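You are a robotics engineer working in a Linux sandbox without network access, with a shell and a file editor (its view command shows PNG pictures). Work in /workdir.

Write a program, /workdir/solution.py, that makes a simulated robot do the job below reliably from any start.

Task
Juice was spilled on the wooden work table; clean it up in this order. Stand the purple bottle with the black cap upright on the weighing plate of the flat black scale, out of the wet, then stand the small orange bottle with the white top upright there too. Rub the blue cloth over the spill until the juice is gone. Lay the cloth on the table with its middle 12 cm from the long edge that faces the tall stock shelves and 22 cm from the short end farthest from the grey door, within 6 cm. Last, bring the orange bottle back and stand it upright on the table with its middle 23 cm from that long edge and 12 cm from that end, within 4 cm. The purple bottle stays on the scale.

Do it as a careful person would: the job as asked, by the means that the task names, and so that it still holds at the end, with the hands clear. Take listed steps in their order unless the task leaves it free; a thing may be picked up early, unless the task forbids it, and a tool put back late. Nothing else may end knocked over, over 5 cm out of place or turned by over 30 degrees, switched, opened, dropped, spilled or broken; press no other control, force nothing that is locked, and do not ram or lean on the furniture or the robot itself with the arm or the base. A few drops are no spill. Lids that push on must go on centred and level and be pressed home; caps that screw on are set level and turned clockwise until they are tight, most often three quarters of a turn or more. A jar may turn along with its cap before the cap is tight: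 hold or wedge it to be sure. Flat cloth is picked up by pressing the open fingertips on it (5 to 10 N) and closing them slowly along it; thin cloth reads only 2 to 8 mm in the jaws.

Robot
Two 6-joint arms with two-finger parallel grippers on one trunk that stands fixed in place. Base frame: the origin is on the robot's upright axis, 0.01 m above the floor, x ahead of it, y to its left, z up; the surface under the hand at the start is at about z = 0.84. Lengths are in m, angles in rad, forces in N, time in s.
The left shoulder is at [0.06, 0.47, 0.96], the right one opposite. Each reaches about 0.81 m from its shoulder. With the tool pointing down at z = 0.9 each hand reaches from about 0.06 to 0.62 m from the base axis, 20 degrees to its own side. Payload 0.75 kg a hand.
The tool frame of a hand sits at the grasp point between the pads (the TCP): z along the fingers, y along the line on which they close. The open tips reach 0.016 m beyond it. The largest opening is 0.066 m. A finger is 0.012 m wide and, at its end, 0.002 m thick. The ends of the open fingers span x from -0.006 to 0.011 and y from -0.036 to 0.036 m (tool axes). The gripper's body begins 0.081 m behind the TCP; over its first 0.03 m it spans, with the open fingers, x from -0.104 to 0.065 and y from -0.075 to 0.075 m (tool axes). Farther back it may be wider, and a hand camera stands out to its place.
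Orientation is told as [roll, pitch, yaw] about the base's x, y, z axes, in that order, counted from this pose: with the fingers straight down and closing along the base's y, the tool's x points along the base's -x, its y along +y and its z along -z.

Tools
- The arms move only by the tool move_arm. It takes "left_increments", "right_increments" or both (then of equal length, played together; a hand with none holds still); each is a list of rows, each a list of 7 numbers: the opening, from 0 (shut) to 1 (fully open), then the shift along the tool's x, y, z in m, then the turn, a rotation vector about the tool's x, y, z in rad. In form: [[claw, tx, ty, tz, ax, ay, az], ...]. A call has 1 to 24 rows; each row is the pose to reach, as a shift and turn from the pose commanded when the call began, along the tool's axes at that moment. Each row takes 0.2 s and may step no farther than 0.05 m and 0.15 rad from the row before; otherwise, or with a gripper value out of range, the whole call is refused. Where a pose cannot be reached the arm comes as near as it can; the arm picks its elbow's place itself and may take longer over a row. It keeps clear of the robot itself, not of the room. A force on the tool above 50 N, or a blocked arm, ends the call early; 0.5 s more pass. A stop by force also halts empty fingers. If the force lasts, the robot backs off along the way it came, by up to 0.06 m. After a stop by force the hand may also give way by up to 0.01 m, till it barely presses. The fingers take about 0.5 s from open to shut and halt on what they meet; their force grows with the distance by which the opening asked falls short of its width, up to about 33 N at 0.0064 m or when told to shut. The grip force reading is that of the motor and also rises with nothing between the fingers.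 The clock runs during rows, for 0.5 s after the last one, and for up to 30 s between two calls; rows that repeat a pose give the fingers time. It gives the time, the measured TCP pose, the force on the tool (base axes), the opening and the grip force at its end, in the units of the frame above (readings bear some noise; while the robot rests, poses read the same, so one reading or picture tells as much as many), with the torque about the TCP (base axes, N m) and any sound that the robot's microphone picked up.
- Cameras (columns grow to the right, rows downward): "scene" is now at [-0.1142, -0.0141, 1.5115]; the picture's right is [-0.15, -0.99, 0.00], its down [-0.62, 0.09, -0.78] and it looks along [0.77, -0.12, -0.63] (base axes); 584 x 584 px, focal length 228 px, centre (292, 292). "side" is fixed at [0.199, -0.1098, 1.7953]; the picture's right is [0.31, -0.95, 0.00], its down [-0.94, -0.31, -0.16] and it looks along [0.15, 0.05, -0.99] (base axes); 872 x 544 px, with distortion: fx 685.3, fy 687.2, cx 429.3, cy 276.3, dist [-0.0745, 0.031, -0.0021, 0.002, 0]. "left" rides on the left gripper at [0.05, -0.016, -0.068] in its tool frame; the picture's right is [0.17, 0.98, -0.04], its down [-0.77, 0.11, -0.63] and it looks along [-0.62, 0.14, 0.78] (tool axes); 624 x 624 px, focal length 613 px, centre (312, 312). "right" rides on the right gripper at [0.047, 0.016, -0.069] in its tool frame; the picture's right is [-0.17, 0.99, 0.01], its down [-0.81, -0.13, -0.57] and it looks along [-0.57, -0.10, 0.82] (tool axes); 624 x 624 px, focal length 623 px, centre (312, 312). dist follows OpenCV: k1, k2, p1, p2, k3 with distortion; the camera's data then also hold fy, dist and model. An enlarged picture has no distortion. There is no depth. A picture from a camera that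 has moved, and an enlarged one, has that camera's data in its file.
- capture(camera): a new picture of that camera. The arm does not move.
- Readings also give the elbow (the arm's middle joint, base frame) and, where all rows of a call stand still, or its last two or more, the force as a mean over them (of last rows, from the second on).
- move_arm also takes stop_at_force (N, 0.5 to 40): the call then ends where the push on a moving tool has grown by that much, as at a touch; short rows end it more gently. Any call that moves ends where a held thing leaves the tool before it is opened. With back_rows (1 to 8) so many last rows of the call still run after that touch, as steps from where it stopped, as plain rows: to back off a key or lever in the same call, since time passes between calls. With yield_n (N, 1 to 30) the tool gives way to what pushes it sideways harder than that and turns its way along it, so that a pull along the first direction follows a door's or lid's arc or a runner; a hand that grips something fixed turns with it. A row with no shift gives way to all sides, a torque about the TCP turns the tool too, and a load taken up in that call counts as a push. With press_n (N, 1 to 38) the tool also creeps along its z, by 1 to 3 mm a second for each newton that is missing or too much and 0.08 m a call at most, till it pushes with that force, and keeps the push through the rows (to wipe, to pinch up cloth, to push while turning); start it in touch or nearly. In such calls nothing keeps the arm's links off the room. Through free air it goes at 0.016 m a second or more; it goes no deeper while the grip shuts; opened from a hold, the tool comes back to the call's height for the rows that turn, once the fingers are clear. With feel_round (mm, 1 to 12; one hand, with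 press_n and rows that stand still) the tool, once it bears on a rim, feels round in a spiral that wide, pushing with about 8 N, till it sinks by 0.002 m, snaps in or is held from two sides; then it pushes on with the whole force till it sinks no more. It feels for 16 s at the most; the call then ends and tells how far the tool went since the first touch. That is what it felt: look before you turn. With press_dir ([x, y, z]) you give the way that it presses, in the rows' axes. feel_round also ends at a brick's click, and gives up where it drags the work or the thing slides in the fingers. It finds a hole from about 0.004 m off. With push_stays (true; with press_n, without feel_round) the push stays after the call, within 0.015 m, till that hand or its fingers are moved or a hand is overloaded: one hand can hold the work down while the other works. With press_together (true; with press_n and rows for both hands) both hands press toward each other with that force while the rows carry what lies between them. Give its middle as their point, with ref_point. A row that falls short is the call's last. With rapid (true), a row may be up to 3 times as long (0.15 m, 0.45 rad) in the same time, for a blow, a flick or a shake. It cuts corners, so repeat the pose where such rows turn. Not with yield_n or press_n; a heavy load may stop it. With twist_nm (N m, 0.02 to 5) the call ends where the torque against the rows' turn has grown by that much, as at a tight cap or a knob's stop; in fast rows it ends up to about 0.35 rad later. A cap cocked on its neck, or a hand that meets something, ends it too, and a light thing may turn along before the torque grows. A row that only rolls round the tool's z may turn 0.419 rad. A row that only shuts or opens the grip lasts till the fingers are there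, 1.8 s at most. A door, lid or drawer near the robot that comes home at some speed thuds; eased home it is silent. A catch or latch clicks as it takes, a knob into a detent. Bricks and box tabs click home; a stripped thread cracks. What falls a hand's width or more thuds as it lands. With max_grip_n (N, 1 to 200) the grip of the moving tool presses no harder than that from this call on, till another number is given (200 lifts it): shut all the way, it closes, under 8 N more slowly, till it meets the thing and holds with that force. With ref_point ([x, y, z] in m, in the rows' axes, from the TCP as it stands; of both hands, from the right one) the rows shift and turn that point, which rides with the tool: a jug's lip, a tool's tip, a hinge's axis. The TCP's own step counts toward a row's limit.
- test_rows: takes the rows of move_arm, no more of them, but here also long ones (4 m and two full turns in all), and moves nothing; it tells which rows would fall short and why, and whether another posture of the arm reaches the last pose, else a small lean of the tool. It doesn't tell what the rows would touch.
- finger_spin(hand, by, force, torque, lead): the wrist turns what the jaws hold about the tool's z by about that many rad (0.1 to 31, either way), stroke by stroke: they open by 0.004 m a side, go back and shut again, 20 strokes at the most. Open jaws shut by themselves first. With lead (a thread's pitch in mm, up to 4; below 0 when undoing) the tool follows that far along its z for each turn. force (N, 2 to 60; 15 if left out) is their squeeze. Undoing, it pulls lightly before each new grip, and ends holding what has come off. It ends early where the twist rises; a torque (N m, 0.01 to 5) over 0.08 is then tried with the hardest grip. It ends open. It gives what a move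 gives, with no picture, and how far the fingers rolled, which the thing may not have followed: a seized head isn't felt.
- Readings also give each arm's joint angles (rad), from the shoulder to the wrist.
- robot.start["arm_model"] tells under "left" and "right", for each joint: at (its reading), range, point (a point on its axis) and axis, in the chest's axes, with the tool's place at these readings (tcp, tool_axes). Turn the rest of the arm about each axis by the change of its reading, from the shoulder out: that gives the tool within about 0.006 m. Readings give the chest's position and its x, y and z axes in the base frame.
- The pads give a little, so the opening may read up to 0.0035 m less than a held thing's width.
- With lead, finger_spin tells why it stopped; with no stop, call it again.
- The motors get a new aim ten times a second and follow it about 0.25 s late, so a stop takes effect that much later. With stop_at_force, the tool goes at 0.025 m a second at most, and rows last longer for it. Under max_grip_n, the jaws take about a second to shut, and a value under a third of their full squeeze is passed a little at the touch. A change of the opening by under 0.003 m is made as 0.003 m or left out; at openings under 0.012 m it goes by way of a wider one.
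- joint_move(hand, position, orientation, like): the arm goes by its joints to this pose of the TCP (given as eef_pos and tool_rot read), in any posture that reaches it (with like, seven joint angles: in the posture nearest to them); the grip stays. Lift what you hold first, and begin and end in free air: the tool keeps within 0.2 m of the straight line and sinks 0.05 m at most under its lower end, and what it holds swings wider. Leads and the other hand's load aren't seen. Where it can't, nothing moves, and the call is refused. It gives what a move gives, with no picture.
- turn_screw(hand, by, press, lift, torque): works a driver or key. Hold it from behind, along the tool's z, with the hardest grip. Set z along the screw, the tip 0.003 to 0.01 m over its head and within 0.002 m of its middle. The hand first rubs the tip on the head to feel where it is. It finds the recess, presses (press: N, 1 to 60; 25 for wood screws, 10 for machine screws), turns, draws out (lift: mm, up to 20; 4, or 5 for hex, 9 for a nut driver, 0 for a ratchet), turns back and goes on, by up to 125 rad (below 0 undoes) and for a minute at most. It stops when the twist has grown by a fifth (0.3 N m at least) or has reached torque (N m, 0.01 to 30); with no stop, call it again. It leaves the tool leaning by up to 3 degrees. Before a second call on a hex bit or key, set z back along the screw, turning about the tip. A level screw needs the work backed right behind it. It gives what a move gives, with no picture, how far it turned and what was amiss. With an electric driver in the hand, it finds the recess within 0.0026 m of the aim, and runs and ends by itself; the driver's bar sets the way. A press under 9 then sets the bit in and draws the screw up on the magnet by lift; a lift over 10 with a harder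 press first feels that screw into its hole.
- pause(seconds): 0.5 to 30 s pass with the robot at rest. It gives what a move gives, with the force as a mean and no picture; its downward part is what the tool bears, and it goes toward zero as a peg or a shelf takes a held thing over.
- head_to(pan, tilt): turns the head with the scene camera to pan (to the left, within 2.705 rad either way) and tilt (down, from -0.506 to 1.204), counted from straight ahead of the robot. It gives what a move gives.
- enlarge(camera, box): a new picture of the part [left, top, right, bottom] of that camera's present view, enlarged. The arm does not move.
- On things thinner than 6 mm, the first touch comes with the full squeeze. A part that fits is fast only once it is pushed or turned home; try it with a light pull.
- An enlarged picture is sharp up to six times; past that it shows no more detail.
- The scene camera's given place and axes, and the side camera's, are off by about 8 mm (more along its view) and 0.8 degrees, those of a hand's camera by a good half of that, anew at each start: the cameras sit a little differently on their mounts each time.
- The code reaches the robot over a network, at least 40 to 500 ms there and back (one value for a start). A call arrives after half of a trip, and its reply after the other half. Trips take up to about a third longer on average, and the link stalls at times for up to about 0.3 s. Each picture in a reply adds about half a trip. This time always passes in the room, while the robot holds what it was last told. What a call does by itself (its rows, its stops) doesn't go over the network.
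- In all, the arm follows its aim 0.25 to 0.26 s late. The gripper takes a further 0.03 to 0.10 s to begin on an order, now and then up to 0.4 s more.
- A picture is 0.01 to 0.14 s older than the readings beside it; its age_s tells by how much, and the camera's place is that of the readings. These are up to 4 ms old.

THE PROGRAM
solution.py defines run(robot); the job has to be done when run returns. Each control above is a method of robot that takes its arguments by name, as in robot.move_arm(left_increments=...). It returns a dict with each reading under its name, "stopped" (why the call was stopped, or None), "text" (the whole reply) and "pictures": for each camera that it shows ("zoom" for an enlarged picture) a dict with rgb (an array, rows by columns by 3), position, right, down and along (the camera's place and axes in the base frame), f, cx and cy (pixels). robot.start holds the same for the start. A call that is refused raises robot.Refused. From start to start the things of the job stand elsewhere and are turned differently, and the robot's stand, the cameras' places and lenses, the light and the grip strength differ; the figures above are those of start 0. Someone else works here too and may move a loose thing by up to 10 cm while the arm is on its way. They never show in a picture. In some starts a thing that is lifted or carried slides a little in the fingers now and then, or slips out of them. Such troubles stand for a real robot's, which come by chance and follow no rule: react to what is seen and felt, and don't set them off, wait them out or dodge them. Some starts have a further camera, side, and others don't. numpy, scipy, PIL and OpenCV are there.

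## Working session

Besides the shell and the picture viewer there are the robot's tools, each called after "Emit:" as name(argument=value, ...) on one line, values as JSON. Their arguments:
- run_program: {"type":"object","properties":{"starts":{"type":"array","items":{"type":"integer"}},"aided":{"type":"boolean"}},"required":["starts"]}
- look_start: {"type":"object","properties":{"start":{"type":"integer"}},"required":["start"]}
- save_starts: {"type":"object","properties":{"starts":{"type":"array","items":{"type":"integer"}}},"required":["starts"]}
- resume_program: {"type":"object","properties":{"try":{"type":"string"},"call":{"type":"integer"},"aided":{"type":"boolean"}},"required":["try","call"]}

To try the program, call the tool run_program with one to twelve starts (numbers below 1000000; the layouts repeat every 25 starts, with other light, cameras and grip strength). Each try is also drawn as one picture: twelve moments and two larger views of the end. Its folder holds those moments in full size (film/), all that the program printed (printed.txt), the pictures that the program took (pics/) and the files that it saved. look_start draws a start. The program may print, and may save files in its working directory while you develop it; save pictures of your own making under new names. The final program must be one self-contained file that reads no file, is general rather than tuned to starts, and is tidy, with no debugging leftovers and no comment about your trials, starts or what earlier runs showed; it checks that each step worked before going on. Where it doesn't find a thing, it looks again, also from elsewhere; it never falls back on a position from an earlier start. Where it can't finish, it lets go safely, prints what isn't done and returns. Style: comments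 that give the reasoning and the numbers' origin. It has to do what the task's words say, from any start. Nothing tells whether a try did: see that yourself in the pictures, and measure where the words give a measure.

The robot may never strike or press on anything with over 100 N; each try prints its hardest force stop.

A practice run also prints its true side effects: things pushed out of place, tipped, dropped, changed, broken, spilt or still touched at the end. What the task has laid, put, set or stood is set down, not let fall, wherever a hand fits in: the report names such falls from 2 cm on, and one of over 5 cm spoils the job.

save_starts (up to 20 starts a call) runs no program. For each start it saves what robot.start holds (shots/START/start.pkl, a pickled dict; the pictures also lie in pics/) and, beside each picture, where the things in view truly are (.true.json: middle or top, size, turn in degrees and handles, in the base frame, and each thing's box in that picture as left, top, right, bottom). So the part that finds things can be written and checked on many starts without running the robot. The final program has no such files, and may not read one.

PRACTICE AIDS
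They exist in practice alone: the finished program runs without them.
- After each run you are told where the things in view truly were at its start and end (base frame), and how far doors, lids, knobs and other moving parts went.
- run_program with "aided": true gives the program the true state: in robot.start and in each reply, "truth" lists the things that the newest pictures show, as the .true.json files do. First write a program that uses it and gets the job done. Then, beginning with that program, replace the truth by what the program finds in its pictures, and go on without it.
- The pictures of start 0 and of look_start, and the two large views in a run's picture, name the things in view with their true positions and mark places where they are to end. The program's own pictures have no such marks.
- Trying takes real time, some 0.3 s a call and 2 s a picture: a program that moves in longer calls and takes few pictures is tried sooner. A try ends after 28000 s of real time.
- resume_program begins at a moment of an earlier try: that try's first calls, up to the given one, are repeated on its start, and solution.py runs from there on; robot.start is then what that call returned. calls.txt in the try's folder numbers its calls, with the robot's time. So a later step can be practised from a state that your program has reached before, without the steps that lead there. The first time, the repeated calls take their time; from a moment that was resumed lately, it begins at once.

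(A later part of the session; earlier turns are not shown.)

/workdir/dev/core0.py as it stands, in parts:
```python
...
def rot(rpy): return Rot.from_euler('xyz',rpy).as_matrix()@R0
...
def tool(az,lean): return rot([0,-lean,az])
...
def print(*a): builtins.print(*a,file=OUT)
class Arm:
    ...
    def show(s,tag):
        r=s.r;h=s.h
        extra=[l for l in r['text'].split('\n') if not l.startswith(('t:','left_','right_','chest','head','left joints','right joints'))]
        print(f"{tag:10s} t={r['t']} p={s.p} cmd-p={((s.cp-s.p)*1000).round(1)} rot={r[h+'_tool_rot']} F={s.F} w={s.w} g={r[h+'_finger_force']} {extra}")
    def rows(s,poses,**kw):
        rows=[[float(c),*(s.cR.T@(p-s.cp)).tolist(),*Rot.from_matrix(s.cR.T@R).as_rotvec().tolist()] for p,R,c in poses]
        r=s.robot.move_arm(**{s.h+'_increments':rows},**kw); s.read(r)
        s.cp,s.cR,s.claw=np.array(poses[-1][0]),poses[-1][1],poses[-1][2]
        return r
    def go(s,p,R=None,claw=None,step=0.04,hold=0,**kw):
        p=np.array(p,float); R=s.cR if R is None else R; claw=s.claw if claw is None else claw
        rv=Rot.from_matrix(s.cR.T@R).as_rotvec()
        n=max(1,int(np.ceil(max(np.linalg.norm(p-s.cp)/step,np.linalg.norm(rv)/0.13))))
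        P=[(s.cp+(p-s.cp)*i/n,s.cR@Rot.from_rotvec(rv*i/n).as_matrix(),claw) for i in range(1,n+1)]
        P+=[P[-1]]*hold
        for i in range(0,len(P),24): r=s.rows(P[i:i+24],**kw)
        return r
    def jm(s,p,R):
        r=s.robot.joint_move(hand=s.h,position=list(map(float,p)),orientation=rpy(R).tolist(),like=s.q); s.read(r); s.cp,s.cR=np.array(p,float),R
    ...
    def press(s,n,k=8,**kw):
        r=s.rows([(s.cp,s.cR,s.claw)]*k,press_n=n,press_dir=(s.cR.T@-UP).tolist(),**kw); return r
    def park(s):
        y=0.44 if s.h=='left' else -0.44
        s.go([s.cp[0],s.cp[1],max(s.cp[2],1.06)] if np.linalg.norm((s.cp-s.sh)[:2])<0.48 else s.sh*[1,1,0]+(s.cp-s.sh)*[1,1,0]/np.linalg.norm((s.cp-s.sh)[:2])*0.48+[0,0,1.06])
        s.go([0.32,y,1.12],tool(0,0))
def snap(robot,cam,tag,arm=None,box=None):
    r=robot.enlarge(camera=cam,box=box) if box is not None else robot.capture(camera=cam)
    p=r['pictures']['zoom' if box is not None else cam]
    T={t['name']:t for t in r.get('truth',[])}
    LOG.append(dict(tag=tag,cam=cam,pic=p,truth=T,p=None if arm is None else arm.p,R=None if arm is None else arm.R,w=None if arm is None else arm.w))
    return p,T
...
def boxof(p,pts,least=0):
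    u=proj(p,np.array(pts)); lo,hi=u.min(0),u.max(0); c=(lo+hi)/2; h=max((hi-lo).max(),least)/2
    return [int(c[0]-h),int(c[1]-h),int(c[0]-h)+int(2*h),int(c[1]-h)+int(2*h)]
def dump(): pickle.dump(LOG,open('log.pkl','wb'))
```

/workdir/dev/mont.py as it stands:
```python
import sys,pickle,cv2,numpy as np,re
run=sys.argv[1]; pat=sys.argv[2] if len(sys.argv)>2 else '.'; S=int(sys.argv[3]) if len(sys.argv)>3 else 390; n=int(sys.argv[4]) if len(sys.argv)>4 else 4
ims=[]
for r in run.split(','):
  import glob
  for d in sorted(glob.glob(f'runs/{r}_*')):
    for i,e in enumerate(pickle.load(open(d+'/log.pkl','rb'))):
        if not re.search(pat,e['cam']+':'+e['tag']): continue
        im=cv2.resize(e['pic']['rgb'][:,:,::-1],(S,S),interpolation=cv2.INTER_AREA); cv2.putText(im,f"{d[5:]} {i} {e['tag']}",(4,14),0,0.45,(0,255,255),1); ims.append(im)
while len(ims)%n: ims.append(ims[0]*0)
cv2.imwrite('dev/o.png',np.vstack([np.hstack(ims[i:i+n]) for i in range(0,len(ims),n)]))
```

View /workdir/dev/o.png

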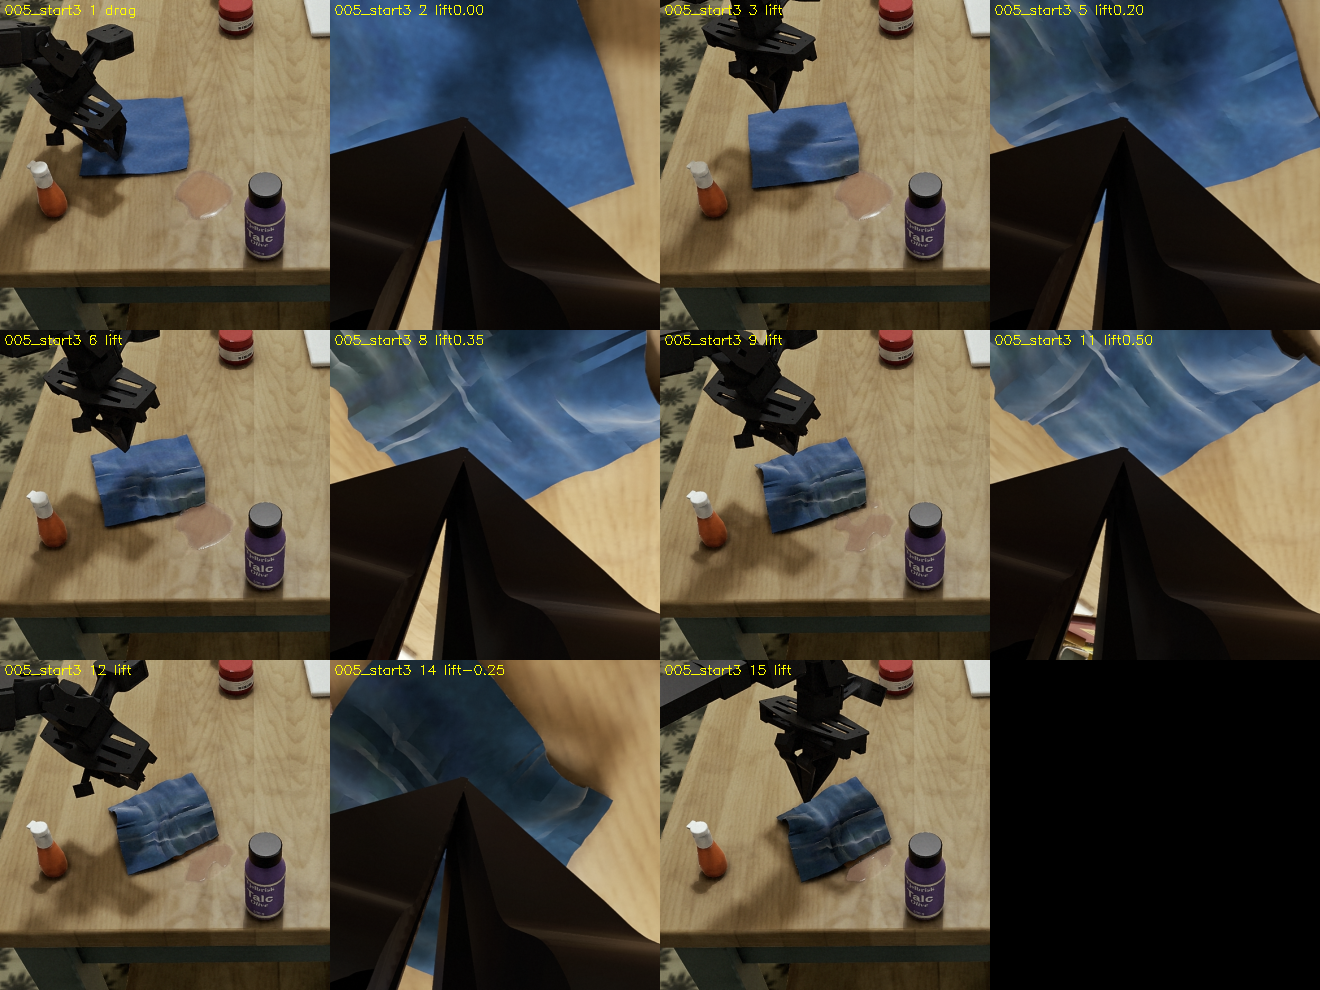

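```bash
cd /workdir; cat > dev/aided1.py <<'E'
def run(robot):
    try: main(robot)
    finally: dump()
def main(robot):
    T={t['name']:t for t in robot.start['truth']}
    zt=T['work table']['top'][2]; print('table',zt)
    L,Rr=Arm(robot,'left'),Arm(robot,'right')
    L.park();Rr.park(); L.jm(L.cp,L.cR); Rr.jm(Rr.cp,Rr.cR)
    robot.head_to(pan=0.,tilt=0.87)
    S,_=snap(robot,'scene','full')
    wide=boxof(S,[[0.22,0.42,zt],[0.22,-0.5,zt],[0.8,0,zt]])
    snap(robot,'scene','wide',box=wide)
    ya=np.radians(T['work table']['yaw']+180); ex=np.array([np.cos(ya),np.sin(ya),0]); ey=np.array([ex[1],-ex[0],0])
    corner=np.array(T['work table']['top'])-0.95*ex-0.14*ey; print('corner',corner)
    tp=lambda side,end: corner+ey*side+ex*end
    spill=tp(0.28,0.10)
    box=boxof(S,[tp(0,0),tp(0.42,0),tp(0.2,0.38)])
    near=lambda c,r=0.09: boxof(S,[c+[0,r,0.03],c+[0,-r,0.03]])
    def tr(n,a=L): return [t for t in a.r['truth'] if t['name']==n][0]
    def foot(n,a): t=tr(n,a); return np.array([*t['centre'][:2],t['foot_top_z'][0]])
    snap(robot,'scene','spill0',box=near(spill,0.13))
    def move(a,n,to,h,top,lean0):
        a.go(a.cp); c=foot(n,a); snap(robot,'scene','near '+n[:4],box=near(c))
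        lean=max(a.lean(c+[0,0,top+0.05],lean0),a.lean(to+[0,0,top+0.05],lean0)); print('==',n,a.h,lean,c,to)
        R=tool(a.az(c),lean); out=np.array([np.cos(a.az(c)),np.sin(a.az(c)),0])
        a.go(c+[0,0,0.24]-0.04*out,R,claw=0.6); snap(robot,a.h,'cal',a)
        a.go(c+[0,0,top+0.08]-0.01*out,claw=1,hold=1); snap(robot,a.h,'hi '+n[:4],a)
        a.go(c+[0,0,top+0.035]); a.show('hover'); snap(robot,a.h,'lo '+n[:4],a)
        e=(c-a.p)*[1,1,0]
        a.go(c+e*0.5+[0,0,h],step=0.02); a.show('down'); snap(robot,a.h,'at '+n[:4],a)
        a.go(a.cp,claw=0,max_grip_n=18); a.show('shut'); snap(robot,a.h,'shut '+n[:4],a); z0=a.p[2]-c[2]; print(tr(n,a))
        a.go(a.cp+[0,0,0.075],step=0.02); a.show('lift'); print(tr(n,a)); snap(robot,a.h,'lift '+n[:4],a)
        a.go(to+[0,0,h+0.06],tool(a.az(to),lean),step=0.025); a.show('over'); print(tr(n,a))
        a.go(to+[0,0,z0+0.012],step=0.015); a.show('near'); print(tr(n,a))
        a.press(2,8); a.show('set'); print(tr(n,a)); a.cp[2]=a.p[2]
        a.rows([(a.cp,a.cR,k) for k in np.linspace(a.w/0.066,1,4)]); a.show('open'); print(tr(n,a))
        a.go(to+[0,0,top+0.07],step=0.03); a.go(to+[-0.03,0,0.24]); a.park(); a.jm(a.cp,a.cR); print(tr(n,a)); snap(robot,'scene','wide',box=wide)
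    pan=np.array(T['table scale pan']['top'])
    relay=tp(0.385,0.08)
    move(Rr,'talc bottle',pan+[0.035,-0.035,0],0.068,0.12,0.1)
    move(L,'guest shampoo bottle',relay,0.029,0.085,0.35)
    move(Rr,'guest shampoo bottle',pan+[-0.035,0.03,0],0.029,0.085,0.35)
    snap(robot,'scene','spill1',box=near(spill,0.13))
    def cloth():
        t=tr('blue cleaning cloth',a); print('   cloth',t['centre'],t['top_z'],t['lies_open']); c=np.array(t['centre']); c[2]=zt; return c
    dn=lambda:(a.cR.T@-UP).tolist()
    a=Rr; c=cloth()
    a=min([L,Rr],key=lambda a:np.linalg.norm(c-a.sh)-(0.06 if a is L else 0))
    def pinch(g):
        lean=a.lean(g+[0,0,0.07]); print('lean',lean,a.h)
        az=a.az(g); out=np.array([np.cos(az),np.sin(az),0]); R=tool(az,lean)
        rolled=lambda r: Rot.from_rotvec(out*r).as_matrix()@R
        a.go(g-0.07*out+[0,0,0.24],rolled(0.15),claw=1); a.go(g+[0,0,0.08]); a.go(g+[0,0,0.04]); a.press(5,12); a.show('press+'); z1=a.p[2]; r1=a.R[2,1]
        a.cp[2]=a.p[2]
        a.go(a.cp+[0,0,0.035],rolled(-0.15)); a.go(a.cp-[0,0,0.025]); a.press(5,10); a.show('press-'); z2=a.p[2]; r2=a.R[2,1]; a.cp[2]=a.p[2]
        r0=(r1+r2)/2+(z2-z1)/0.069; print('roll',r0,r1,r2)
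        a.go(a.cp+[0,0,0.035],rolled(r0)); a.go(a.cp-[0,0,0.028]); a.press(7,10); a.show('press0'); a.cp[2]=a.p[2]; cloth()
        a.rows([(a.cp,a.cR,k) for k in np.linspace(1,0,16)]+[(a.cp,a.cR,0)]*2,press_n=7,press_dir=dn(),max_grip_n=200); a.show('pinch'); cloth(); snap(robot,a.h,'pinch',a)
        a.go(a.cp-0.03*out+[0,0,0.08],step=0.015); a.show('lift'); cloth(); snap(robot,a.h,'lift',a); snap(robot,'scene','clift',box=box)
    d=(a.sh-c)*[1,1,0]; pinch(c+d/np.linalg.norm(d)*0.02)
    a.go(spill+[0,0,0.09],step=0.02); a.go(spill+[0,0,0.04],step=0.015); a.press(4,10); a.show('press'); a.cp[2]=a.p[2]; cloth(); snap(robot,'scene','cpress',box=box)
    p0=a.cp.copy()
    for k in range(3):
        a.rows([(p0+[0.025*np.sin(t)*min(1,t/2),0.025*np.cos(t)*min(1,t/2),0],a.cR,0) for t in np.linspace(0,4*np.pi,24)],press_n=4,press_dir=dn()); a.show('rub'); cloth()
        a.go(a.cp+[0,0,0.14],step=0.02); a.go(spill+[0.03,0.15 if a is L else -0.1,0.16]); a.jm(a.cp,a.cR); cloth(); snap(robot,'scene','crub',box=box)
        if k<2: a.go(spill+[0,0,0.14]); a.go(spill+[0,0,0.04],step=0.015); a.press(4,10); a.cp[2]=a.p[2]; p0=a.cp.copy()
    g=tp(0.12,0.22) if a is L else spill
    a.go(g+[0,0,0.15]); a.go(g+[0,0,0.035],step=0.015); a.show('lay'); cloth(); a.rows([(a.cp,a.cR,k) for k in np.linspace(0.1,1,6)]); a.go(a.cp+[-0.02,0,0.15]); cloth(); a.park(); snap(robot,'scene','claid',box=box)
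    snap(robot,'scene','spill2',box=near(spill,0.13)); snap(robot,'scene','wide',box=wide)
E
cat dev/core0.py dev/aided1.py > solution.py
```

```text
(no output)
```

Emit:
run_program(starts=[3], aided=true)

```text
start 3: the program ran to its end; ended at 171 s after 132 calls; force stops 2, the hardest at 50 N; side effects: none; picture: runs/006_start3/film.png
truly, at the start (base frame, m): talc bottle middle [0.306, 0.005, 0.914], turned -107.0 degrees; table scale pan top [0.404, -0.22, 0.874], turned 178.0 degrees; guest shampoo bottle middle [0.36, 0.28, 0.893], turned 155.0 degrees; blue cleaning cloth middle [0.546, 0.03, 0.857], its own corners [[0.623, 0.105, 0.857], [0.476, 0.106, 0.857], [0.471, -0.041, 0.857], [0.619, -0.042, 0.857]], 100% lying open; work table top [1.214, 0.244, 0.856], turned -179.0 degrees; talc cap middle [0.306, 0.005, 0.966], turned -107.0 degrees; table scale tare button middle [0.353, -0.114, 0.875], slid to -0.0 (shut 0.0, open 0.002); guest shampoo flip top middle [0.36, 0.282, 0.935], turned to -0.0 degrees (shut 0.0, open 150.0); table scale middle [0.404, -0.202, 0.865], turned 178.0 degrees
truly, at the end (base frame, m): talc bottle middle [0.437, -0.254, 0.932], turned -146.0 degrees; table scale pan top [0.404, -0.22, 0.874], turned 178.0 degrees; guest shampoo bottle middle [0.367, -0.189, 0.911], turned 114.0 degrees; blue cleaning cloth middle [0.53, 0.014, 0.857], its own corners [[0.582, 0.107, 0.857], [0.441, 0.067, 0.858], [0.478, -0.076, 0.857], [0.62, -0.035, 0.857]], 100% lying open; work table top [1.214, 0.244, 0.856], turned -179.0 degrees; talc cap middle [0.437, -0.254, 0.984], turned -146.0 degrees; guest shampoo flip top middle [0.368, -0.188, 0.953], turned to -0.0 degrees (shut 0.0,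 open 150.0); table scale middle [0.404, -0.202, 0.865], turned 178.0 degrees; table scale tare button middle [0.353, -0.114, 0.875], slid to -0.0 (shut 0.0, open 0.002)
truly, parts that move: table scale tare button slides from 0 (shut) to 2 (open) mm: -0 at the start, -0 to -0 on the way, -0 at the end; guest shampoo flip top turns from 0 (shut) to 150 (open) degrees: -0 at the start, -0 to -0 on the way, -0 at the end; water softener tap turns from 0 (shut) to 90 (open) degrees: 0 at the start, 0 to 0 on the way, 0 at the end
```

```bash
cd /workdir; cat > dev/out.sh <<'E'
sed -E "s/cmd-p=[^]]*]//; s/\{'name': '[a-z ]*', 'centre': /      /; s/'size': [^]]*], //; s/, 'box.*//; s/'foot_top_z': //" runs/$1_*/out.txt | cut -c1-${2:-150}
E
sh dev/out.sh 006 130; python3 dev/mont.py 006 '(left|right):(hi|lo|at|lift )' 300 4
```

```text
table 0.856
corner [0.26170135 0.36739889 0.856     ]
== talc bottle right 0.1 [0.306 0.005 0.856] [ 0.439 -0.255  0.874]
hover      t=16.7 p=[0.3075 0.0043 1.0083]  rot=[0.0, -0.091, 1.091] F=[4.  3.3 6.1] w=0.0661 g=0.1 []
down       t=18.6 p=[0.3065 0.0037 0.922 ]  rot=[0.0, -0.093, 1.091] F=[2.4 4.2 5.7] w=0.0661 g=0.1 []
shut       t=20.6 p=[0.3065 0.0035 0.9197]  rot=[-0.003, -0.089, 1.092] F=[ -6.4 -11.2  -0.2] w=0.0461 g=15.2 []
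      [0.305, 0.006, 0.914], 'yaw': -107.0, 'tilt': 0, [0.856, 0.972]}
lift       t=22.3 p=[0.306  0.0033 0.9818]  rot=[-0.002, -0.063, 1.091] F=[ -7.4 -16.4  -8.5] w=0.0461 g=15.3 []
      [0.304, 0.004, 0.955], 'yaw': -109.0, 'tilt': 1, [0.897, 1.014]}
over       t=25.5 p=[ 0.4381 -0.2525  0.9825]  rot=[-0.001, -0.054, 0.517] F=[16.6  9.6  1.5] w=0.0452 g=15.9 []
      [0.436, -0.252, 0.956], 'yaw': -145.0, 'tilt': 2, [0.897, 1.014]}
near       t=26.9 p=[ 0.4406 -0.2533  0.9587]  rot=[-0.004, -0.115, 0.517] F=[ 6.4  5.  23.3] w=0.0452 g=16.3 []
      [0.439, -0.252, 0.932], 'yaw': -146.0, 'tilt': 0, [0.874, 0.99]}
set        t=29.2 p=[ 0.4379 -0.2545  0.9587]  rot=[-0.002, -0.099, 0.517] F=[-1.1  0.1  8.7] w=0.0452 g=15.8 []
      [0.437, -0.254, 0.932], 'yaw': -146.0, 'tilt': 0, [0.874, 0.99]}
open       t=30.9 p=[ 0.4369 -0.2553  0.9522]  rot=[-0.002, -0.085, 0.516] F=[-2.7 -0.7  1.4] w=0.0661 g=0.0 []
      [0.437, -0.254, 0.932], 'yaw': -146.0, 'tilt': 0, [0.874, 0.99]}
      [0.437, -0.254, 0.932], 'yaw': -146.0, 'tilt': 0, [0.874, 0.99]}
== guest shampoo bottle left 0.35 [0.36  0.28  0.856] [ 0.34840834 -0.01614628  0.856     ]
hover      t=42.9 p=[0.36   0.2821 0.9763]  rot=[-0.002, -0.346, -0.558] F=[ 2.3 -1.   6.9] w=0.0661 g=0.0 []
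down       t=44.7 p=[0.3605 0.2798 0.886 ]  rot=[-0.004, -0.347, -0.56] F=[ 3.  -2.2  7.1] w=0.0661 g=0.0 []
shut       t=47.1 p=[0.3593 0.2793 0.8842]  rot=[0.002, -0.344, -0.567] F=[-0.6  0.7  1.7] w=0.0322 g=16.7 []
      [0.362, 0.285, 0.893], 'yaw': 155.0, 'tilt': 1, [0.856, 0.93]}
lift       t=48.8 p=[0.3554 0.2816 0.945 ]  rot=[0.002, -0.304, -0.569] F=[  0.2   0.4 -10.7] w=0.0322 g=16.2 []
      [0.355, 0.283, 0.954], 'yaw': 153.0, 'tilt': 3, [0.916, 0.992]}
over       t=52.1 p=[ 0.3473 -0.0108  0.9342]  rot=[0.004, -0.328, -1.03] F=[-10.5  19.3  -3.8] w=0.0319 g=16.0 []
      [0.35, -0.004, 0.944], 'yaw': 129.0, 'tilt': 6, [0.905, 0.982]}
near       t=53.6 p=[ 0.3487 -0.0148  0.8918]  rot=[0.004, -0.337, -1.032] F=[ 2.8 -5.2  5.8] w=0.0319 g=15.9 []
      [0.353, -0.007, 0.901], 'yaw': 130.0, 'tilt': 5, [0.863, 0.94]}
set        t=55.8 p=[ 0.3486 -0.0145  0.8847]  rot=[0.004, -0.34, -1.032] F=[ 3.9 -4.2  6.2] w=0.0319 g=16.5 []
      [0.354, -0.007, 0.894], 'yaw': 130.0, 'tilt': 5, [0.856, 0.932]}
open       t=57.2 p=[ 0.348  -0.0147  0.8823]  rot=[0.002, -0.335, -1.04] F=[ 1.4 -1.5  3.1] w=0.0659 g=0.0 []
      [0.351, -0.009, 0.893], 'yaw': 130.0, 'tilt': 0, [0.856, 0.93]}
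      [0.351, -0.009, 0.893], 'yaw': 130.0, 'tilt': 0, [0.856, 0.93]}
== guest shampoo bottle right 0.35 [ 0.351 -0.009  0.856] [ 0.369 -0.19   0.874]
hover      t=71.7 p=[ 0.3508 -0.0102  0.9735]  rot=[0.0, -0.337, 1.009] F=[1.5 3.1 5.5] w=0.0661 g=0.1 []
down       t=73.6 p=[ 0.3514 -0.0094  0.8828]  rot=[0.0, -0.337, 1.009] F=[2.2 3.  5.1] w=0.0661 g=0.1 []
shut       t=76.0 p=[ 0.3516 -0.0093  0.8817]  rot=[-0.003, -0.342, 1.009] F=[4.9 5.1 6. ] w=0.0319 g=16.0 []
      [0.35, -0.008, 0.893], 'yaw': 130.0, 'tilt': 0, [0.856, 0.93]}
lift       t=77.7 p=[ 0.3493 -0.0117  0.9286]  rot=[0.0, -0.29, 1.007] F=[-0.2  0.1 -8.9] w=0.0319 g=16.1 []
      [0.348, -0.01, 0.94], 'yaw': 130.0, 'tilt': 3, [0.902, 0.978]}
over       t=80.2 p=[ 0.3673 -0.1889  0.9484]  rot=[-0.004, -0.314, 0.74] F=[11.3 11.5 -0.8] w=0.0319 g=16.2 []
      [0.366, -0.188, 0.959], 'yaw': 114.0, 'tilt': 2, [0.922, 0.997]}
near       t=81.6 p=[ 0.3683 -0.1895  0.9104]  rot=[-0.003, -0.34, 0.74] F=[1.  2.6 5.8] w=0.0319 g=15.7 []
      [0.367, -0.189, 0.922], 'yaw': 114.0, 'tilt': 0, [0.885, 0.958]}
set        t=83.9 p=[ 0.3691 -0.1898  0.9062]  rot=[-0.004, -0.342, 0.74] F=[0.8 1.5 6.1] w=0.0319 g=14.9 []
      [0.368, -0.189, 0.917], 'yaw': 114.0, 'tilt': 0, [0.88, 0.954]}
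open       t=85.3 p=[ 0.3685 -0.1911  0.9045]  rot=[-0.003, -0.34, 0.742] F=[-3.9 -3.4  2.1] w=0.0659 g=0.0 []
      [0.367, -0.189, 0.911], 'yaw': 114.0, 'tilt': 0, [0.874, 0.948]}
      [0.367, -0.189, 0.911], 'yaw': 114.0, 'tilt': 0, [0.874, 0.948]}
   cloth [0.546, 0.03, 0.857] 0.859 1.0
lean 0.34 left
press+     t=100.7 p=[0.5308 0.0409 0.8766]  rot=[0.154, -0.337, -0.791] F=[ 7.5 -8.6  9.9] w=0.0657 g=0.1 []
press-     t=105.4 p=[0.531  0.0416 0.8769]  rot=[-0.156, -0.337, -0.684] F=[ 4.1 -4.5 10.3] w=0.0653 g=0.0 []
roll 0.003415389487867449 0.14476384556268523 -0.14662871876086242
press0     t=109.9 p=[0.5327 0.0437 0.8757]  rot=[0.004, -0.337, -0.737] F=[ 16.6 -15.1  13. ] w=0.0655 g=0.0 []
   cloth [0.547, 0.03, 0.857] 0.86 1.0
pinch      t=114.4 p=[0.5352 0.0446 0.8725]  rot=[0.007, -0.354, -0.733] F=[-7.   8.7  7.5] w=0.0 g=25.7 []
   cloth [0.538, 0.005, 0.857] 0.86 1.0
lift       t=116.4 p=[0.5093 0.0645 0.9207]  rot=[0.005, -0.3, -0.733] F=[ 21.3 -19.    0.6] w=0.0 g=26.0 []
   cloth [0.53, 0.014, 0.857] 0.86 1.0
press      t=123.1 p=[0.3664 0.0898 0.8734]  rot=[0.004, -0.34, -0.733] F=[1.5 0.5 8.4] w=0.0 g=26.3 []
   cloth [0.53, 0.014, 0.857] 0.86 1.0
rub        t=125.2 p=[0.3771 0.0822 0.8731]  rot=[0.005, -0.328, -0.74] F=[ 13.4 -17.7   2. ] w=0.0 g=25.5 ['stops so far: 1, the 
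   cloth [0.53, 0.014, 0.857] 0.86 1.0
   cloth [0.53, 0.014, 0.857] 0.86 1.0
rub        t=139.8 p=[0.3821 0.094  0.873 ]  rot=[0.002, -0.324, -0.744] F=[  9.7 -11.5   0.6] w=0.0 g=25.7 ['stops so far: 2, the
   cloth [0.53, 0.014, 0.857] 0.86 1.0
   cloth [0.53, 0.014, 0.857] 0.86 1.0
rub        t=156.1 p=[0.3566 0.1081 0.8732]  rot=[-0.005, -0.335, -0.743] F=[-9.1 -0.2  4. ] w=0.0 g=26.4 ['stops so far: 2, the h
   cloth [0.53, 0.014, 0.857] 0.86 1.0
   cloth [0.53, 0.014, 0.857] 0.86 1.0
lay        t=164.3 p=[0.4832 0.2519 0.8894]  rot=[0.007, -0.331, -0.737] F=[ 4.3 -2.   6. ] w=0.0 g=26.5 ['stops so far: 2, the ha
   cloth [0.53, 0.014, 0.857] 0.86 1.0
   cloth [0.53, 0.014, 0.857] 0.86 1.0
```

View /workdir/dev/o.png

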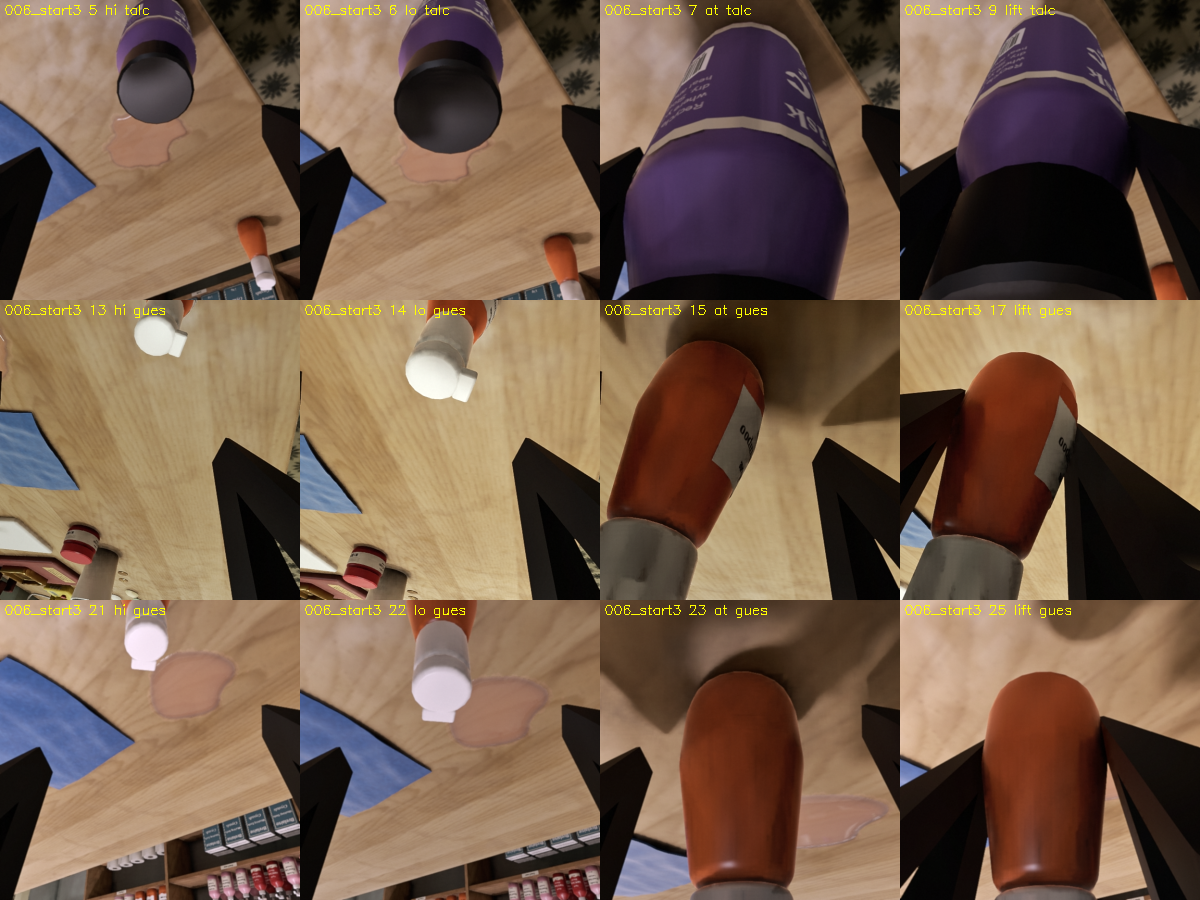

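```bash
cd /workdir; cat dev/core0.py - > solution.py <<'E'
def run(robot):
    T={t['name']:t for t in robot.start['truth']}
    zt=T['work table']['top'][2]; print('table',zt)
    L,Rr=Arm(robot,'left'),Arm(robot,'right')
    L.park();Rr.park()
    L.jm(L.cp,L.cR)
    a=L
    def cloth():
        t=[t for t in a.r['truth'] if 'cloth' in t['name']][0]; print('   cloth',t['centre'],t['top_z'],t['lies_open']); c=np.array(t['centre']); c[2]=zt
        k=np.array(t['own_corners']); d=k[0]-k[1]; cloth.yaw=np.arctan2(d[1],d[0]); return c
    dn=lambda:(a.cR.T@-UP).tolist()
    g=np.array([0.5,0.22,zt])
    a.go(g+[0,0,0.2],tool(0,0))
    for az in [0,-0.6,-1.57]:
      for roll,claw in [(0,0),(0,1),(0.08,1),(0.16,1),(-0.08,1),(-0.16,1)]:
        a.go(g+[0,0,0.06],rot([roll,0,az]),claw=claw); a.go(g+[0,0,0.032]); a.press(6,12); a.show(f'{az} {roll} {claw}'); print('      tq',a.r['left_ft_torque']); a.cp[2]=a.p[2]; a.go(g+[0,0,0.06]); a.jm(a.cp,a.cR)
    c=cloth(); g=c+[-0.03,0.03,0]
    lean=a.lean(g+[0,0,0.06]); print('lean',lean)
    R=tool(a.az(g),lean)
    a.go(g+[0,0,0.08],R,claw=0.7); a.go(g+[0,0,0.04]); a.press(3,12); a.show('press')
    a.cp[2]=a.p[2]
    a.go(a.cp+[-0.03,0.21,0],step=0.01,press_n=3,press_dir=dn()); a.show('drag'); cloth()
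    a.go(a.cp+[0,0,0.08]); a.jm(a.cp,a.cR)
    for az,roll,claw,n in [(0,0,1,8),(-1.57,0,1,8),(0,0.08,1,8),(0,0.0,0.6,8)]:
        print('=====',az,roll,claw,n)
        c=cloth(); R=rot([roll,0,az+cloth.yaw])
        a.go(c+[0,0,0.08],R,claw=claw); a.go(c+[0,0,0.035],R); a.press(n,12); a.show('press'); snap(robot,a.h,'p0',a)
        for lo,hi in [(1,0.66),(0.66,0.33),(0.33,0)]:
            a.rows([(a.cp,a.cR,k*claw) for k in np.linspace(lo,hi,7)],press_n=n,press_dir=dn()); a.show('pinch'); cloth(); snap(robot,a.h,'p1',a)
        a.cp[2]=a.p[2]-0.005
        a.go(a.cp+[-0.0,0,0.1],step=0.015); a.show('lift'); cloth(); snap(robot,a.h,'lift',a)
        a.go(a.cp+[0.0,0,-0.08],step=0.015); a.go(a.cp,claw=0.8,hold=2); a.go(a.cp+[-0.02,0,0.07]); a.jm(a.cp,a.cR); cloth()
    dump()
E
```

```text
(no output)
```

Emit:
run_program(starts=[3], aided=true)

```text
start 3: the program ran to its end; ended at 236 s after 166 calls; force stops 0; side effects: none; picture: runs/007_start3/film.png
truly, at the start (base frame, m): talc bottle middle [0.306, 0.005, 0.914], turned -107.0 degrees; table scale pan top [0.404, -0.22, 0.874], turned 178.0 degrees; guest shampoo bottle middle [0.36, 0.28, 0.893], turned 155.0 degrees; blue cleaning cloth middle [0.546, 0.03, 0.857], its own corners [[0.623, 0.105, 0.857], [0.476, 0.106, 0.857], [0.471, -0.041, 0.857], [0.619, -0.042, 0.857]], 100% lying open; work table top [1.214, 0.244, 0.856], turned -179.0 degrees; talc cap middle [0.306, 0.005, 0.966], turned -107.0 degrees; table scale tare button middle [0.353, -0.114, 0.875], slid to -0.0 (shut 0.0, open 0.002); guest shampoo flip top middle [0.36, 0.282, 0.935], turned to -0.0 degrees (shut 0.0, open 150.0); table scale middle [0.404, -0.202, 0.865], turned 178.0 degrees
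truly, at the end (base frame, m): talc bottle middle [0.306, 0.005, 0.914], turned -107.0 degrees; table scale pan top [0.404, -0.22, 0.874], turned 178.0 degrees; guest shampoo bottle middle [0.36, 0.28, 0.893], turned 155.0 degrees; blue cleaning cloth middle [0.477, 0.193, 0.858], its own corners [[0.566, 0.25, 0.857], [0.426, 0.281, 0.858], [0.389, 0.139, 0.857], [0.531, 0.107, 0.857]], 100% lying open; work table top [1.214, 0.244, 0.856], turned -179.0 degrees; guest shampoo flip top middle [0.36, 0.282, 0.935], turned to -0.0 degrees (shut 0.0, open 150.0); talc cap middle [0.306, 0.005, 0.966], turned -107.0 degrees; table scale tare button middle [0.353, -0.114, 0.875], slid to -0.0 (shut 0.0, open 0.002); face cream lid middle [0.768, 0.058, 0.899], turned -179.0 degrees; table scale middle [0.404, -0.202, 0.865], turned 178.0 degrees; face cream jar middle [0.768, 0.058, 0.879], turned -179.0 degrees; tooth mug middle [0.863, 0.068, 0.905], turned -154.0 degrees
truly, parts that move: table scale tare button slides from 0 (shut) to 2 (open) mm: -0 at the start, -0 to -0 on the way, -0 at the end; guest shampoo flip top turns from 0 (shut) to 150 (open) degrees: -0 at the start, -0 to -0 on the way, -0 at the end; water softener tap turns from 0 (shut) to 90 (open) degrees: 0 at the start, 0 to 0 on the way, 0 at the end
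```

```bash
cd /workdir; sh dev/out.sh 007 130 | grep -v ' tq ' | sed -E 's/t=[0-9.]* p=/p=/; s/ g=.*//'; python3 dev/mont.py 007 . 240 5
```

```text
table 0.856
0 0 0      p=[0.5    0.2222 0.8691]  rot=[0.003, 0.003, 0.002] F=[-1.7  1.4  9.2] w=0.0
0 0 1      p=[0.5005 0.2215 0.8723]  rot=[0.005, 0.005, 0.008] F=[-1.5  1.3  9.1] w=0.0661
0 0.08 1   p=[0.5003 0.2216 0.8707]  rot=[0.084, 0.003, 0.012] F=[-0.1  0.8  8.6] w=0.0659
0 0.16 1   p=[0.4998 0.2209 0.8743]  rot=[0.161, 0.004, -0.003] F=[ 3.8 -1.2 10.9] w=0.0653
0 -0.08 1  p=[0.4995 0.2203 0.8735]  rot=[-0.075, 0.005, 0.007] F=[ 5.5 -2.9 10.4] w=0.0659
0 -0.16 1  p=[0.5    0.2211 0.8747]  rot=[-0.154, 0.002, 0.003] F=[-0.3 -0.4  8.5] w=0.0657
-0.6 0 0   p=[0.4997 0.2218 0.8688]  rot=[0.0, 0.005, -0.595] F=[ 1.6 -0.7 10.7] w=0.0
-0.6 0 1   p=[0.5004 0.2215 0.8726]  rot=[0.002, 0.002, -0.592] F=[-7.2  4.4 10.1] w=0.0657
-0.6 0.08 1 p=[0.5005 0.2215 0.8718]  rot=[0.084, 0.003, -0.597] F=[ 0.8 -1.5 10.5] w=0.0659
-0.6 0.16 1 p=[0.4993 0.2208 0.874 ]  rot=[0.159, 0.005, -0.6] F=[ 2.4 -1.6 10.2] w=0.0657
-0.6 -0.08 1 p=[0.4996 0.2198 0.8737]  rot=[-0.075, 0.005, -0.602] F=[ 6.8 -4.  10.5] w=0.0655
-0.6 -0.16 1 p=[0.4997 0.2212 0.8743]  rot=[-0.159, 0.008, -0.6] F=[-0.1  1.1 10.5] w=0.0655
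-1.57 0 0  p=[0.5    0.2219 0.8697]  rot=[-0.001, 0.0, -1.565] F=[ 0.6 -0.5  9.9] w=0.0
-1.57 0 1  p=[0.5007 0.2214 0.872 ]  rot=[-0.004, 0.002, -1.564] F=[ 0.4 -0.7 11.1] w=0.0652
-1.57 0.08 1 p=[0.4995 0.2215 0.8711]  rot=[0.071, 0.002, -1.574] F=[ 4.2 -2.  10.4] w=0.0661
-1.57 0.16 1 p=[0.5008 0.2216 0.8751]  rot=[0.154, 0.003, -1.569] F=[ 3.  -1.6 11. ] w=0.0661
-1.57 -0.08 1 p=[0.4992 0.2195 0.8734]  rot=[-0.085, 0.007, -1.571] F=[ 5.6 -3.6 10.8] w=0.065
-1.57 -0.16 1 p=[0.5001 0.2198 0.8751]  rot=[-0.164, 0.005, -1.569] F=[ 5.6 -3.2 11.1] w=0.065
   cloth [0.546, 0.03, 0.857] 0.859 1.0
lean 0.22
press      p=[0.5172 0.0621 0.8738]  rot=[0.0, -0.216, -0.729] F=[0.  0.  6.1] w=0.0457
drag       p=[0.4864 0.2647 0.8743]  rot=[-0.005, -0.22, -0.738] F=[14.7 -9.6  8.7] w=0.0455
   cloth [0.517, 0.229, 0.857] 0.86 1.0
===== 0 0 1 8
   cloth [0.514, 0.234, 0.857] 0.86 1.0
press      p=[0.5151 0.2358 0.8735]  rot=[0.0, -0.002, 0.021] F=[-3.1  1.1 11.2] w=0.0659
pinch      p=[0.516  0.2367 0.8727]  rot=[0.004, -0.005, 0.018] F=[-3.9  3.5 10.6] w=0.0436
   cloth [0.516, 0.225, 0.857] 0.86 1.0
pinch      p=[0.5163 0.2367 0.8719]  rot=[0.0, -0.005, 0.018] F=[ 6.2 -1.3 11.6] w=0.0223
   cloth [0.516, 0.215, 0.857] 0.86 1.0
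pinch      p=[0.5167 0.2362 0.8706]  rot=[-0.002, -0.007, 0.021] F=[ 5.3 -1.8 13.2] w=0.0
   cloth [0.517, 0.202, 0.857] 0.86 1.0
lift       p=[0.512  0.2367 0.9386]  rot=[0.028, 0.049, 0.018] F=[-3.2  2.3 -9.1] w=0.0
   cloth [0.513, 0.203, 0.857] 0.86 1.0
   cloth [0.513, 0.203, 0.857] 0.86 1.0
===== -1.57 0 1 8
   cloth [0.513, 0.203, 0.857] 0.86 1.0
press      p=[0.5149 0.2032 0.8727]  rot=[0.002, 0.002, -1.6] F=[ 4.3 -2.4 11.9] w=0.065
pinch      p=[0.5164 0.2028 0.872 ]  rot=[0.018, -0.007, -1.601] F=[16.4 -9.3 15.9] w=0.0437
   cloth [0.507, 0.201, 0.857] 0.86 1.0
pinch      p=[0.5162 0.2032 0.8716]  rot=[0.016, -0.005, -1.602] F=[ 1.   0.1 13.6] w=0.0214
   cloth [0.496, 0.2, 0.857] 0.86 1.0
pinch      p=[0.5165 0.2028 0.8712]  rot=[0.016, -0.005, -1.601] F=[ 3.1 -0.1 13.4] w=0.0
   cloth [0.486, 0.199, 0.857] 0.86 1.0
lift       p=[0.5111 0.2049 0.9353]  rot=[-0.049, 0.031, -1.6] F=[-4.   3.4 -8.3] w=0.0
   cloth [0.482, 0.2, 0.857] 0.86 1.0
   cloth [0.482, 0.2, 0.857] 0.86 1.0
===== 0 0.08 1 8
   cloth [0.482, 0.2, 0.857] 0.86 1.0
press      p=[0.4822 0.201  0.8714]  rot=[0.082, 0.0, 0.068] F=[-3.7  1.4  9.8] w=0.0659
pinch      p=[0.4834 0.2014 0.8719]  rot=[0.082, -0.007, 0.068] F=[ 0.2  0.3 13.3] w=0.0425
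   cloth [0.483, 0.203, 0.859] 0.873 0.95
pinch      p=[0.4835 0.2019 0.8719]  rot=[0.084, -0.005, 0.065] F=[-0.1  1.7 12.8] w=0.02
   cloth [0.484, 0.203, 0.86] 0.879 0.79
pinch      p=[0.4845 0.2028 0.8717]  rot=[0.078, -0.007, 0.066] F=[10.2 -5.1 15. ] w=0.0022
   cloth [0.485, 0.196, 0.86] 0.876 0.82
lift       p=[0.4808 0.2029 0.9419]  rot=[0.115, 0.038, 0.068] F=[-1.9  1.8 -8.7] w=0.0022
   cloth [0.478, 0.204, 0.903] 0.945 0.4
   cloth [0.48, 0.211, 0.858] 0.864 1.0
===== 0 0.0 0.6 8
   cloth [0.48, 0.211, 0.858] 0.864 1.0
press      p=[0.4805 0.2101 0.8722]  rot=[0.002, -0.002, -0.188] F=[ 6.4 -5.  13. ] w=0.0394
pinch      p=[0.4812 0.2111 0.8718]  rot=[0.003, -0.005, -0.187] F=[ 5.3 -1.5 10.7] w=0.0257
   cloth [0.481, 0.206, 0.857] 0.861 1.0
pinch      p=[0.4818 0.2116 0.8712]  rot=[0.005, -0.004, -0.19] F=[ 2.7 -1.1 13.3] w=0.0135
   cloth [0.481, 0.2, 0.857] 0.861 1.0
pinch      p=[0.4817 0.2103 0.8704]  rot=[-0.002, -0.007, -0.194] F=[ 6.4 -3.6 15.5] w=0.0
   cloth [0.48, 0.192, 0.857] 0.861 1.0
lift       p=[0.4772 0.2126 0.9381]  rot=[0.017, 0.051, -0.194] F=[-1.9  1.2 -9.7] w=0.0
   cloth [0.477, 0.193, 0.858] 0.862 1.0
   cloth [0.477, 0.193, 0.858] 0.862 1.0
```

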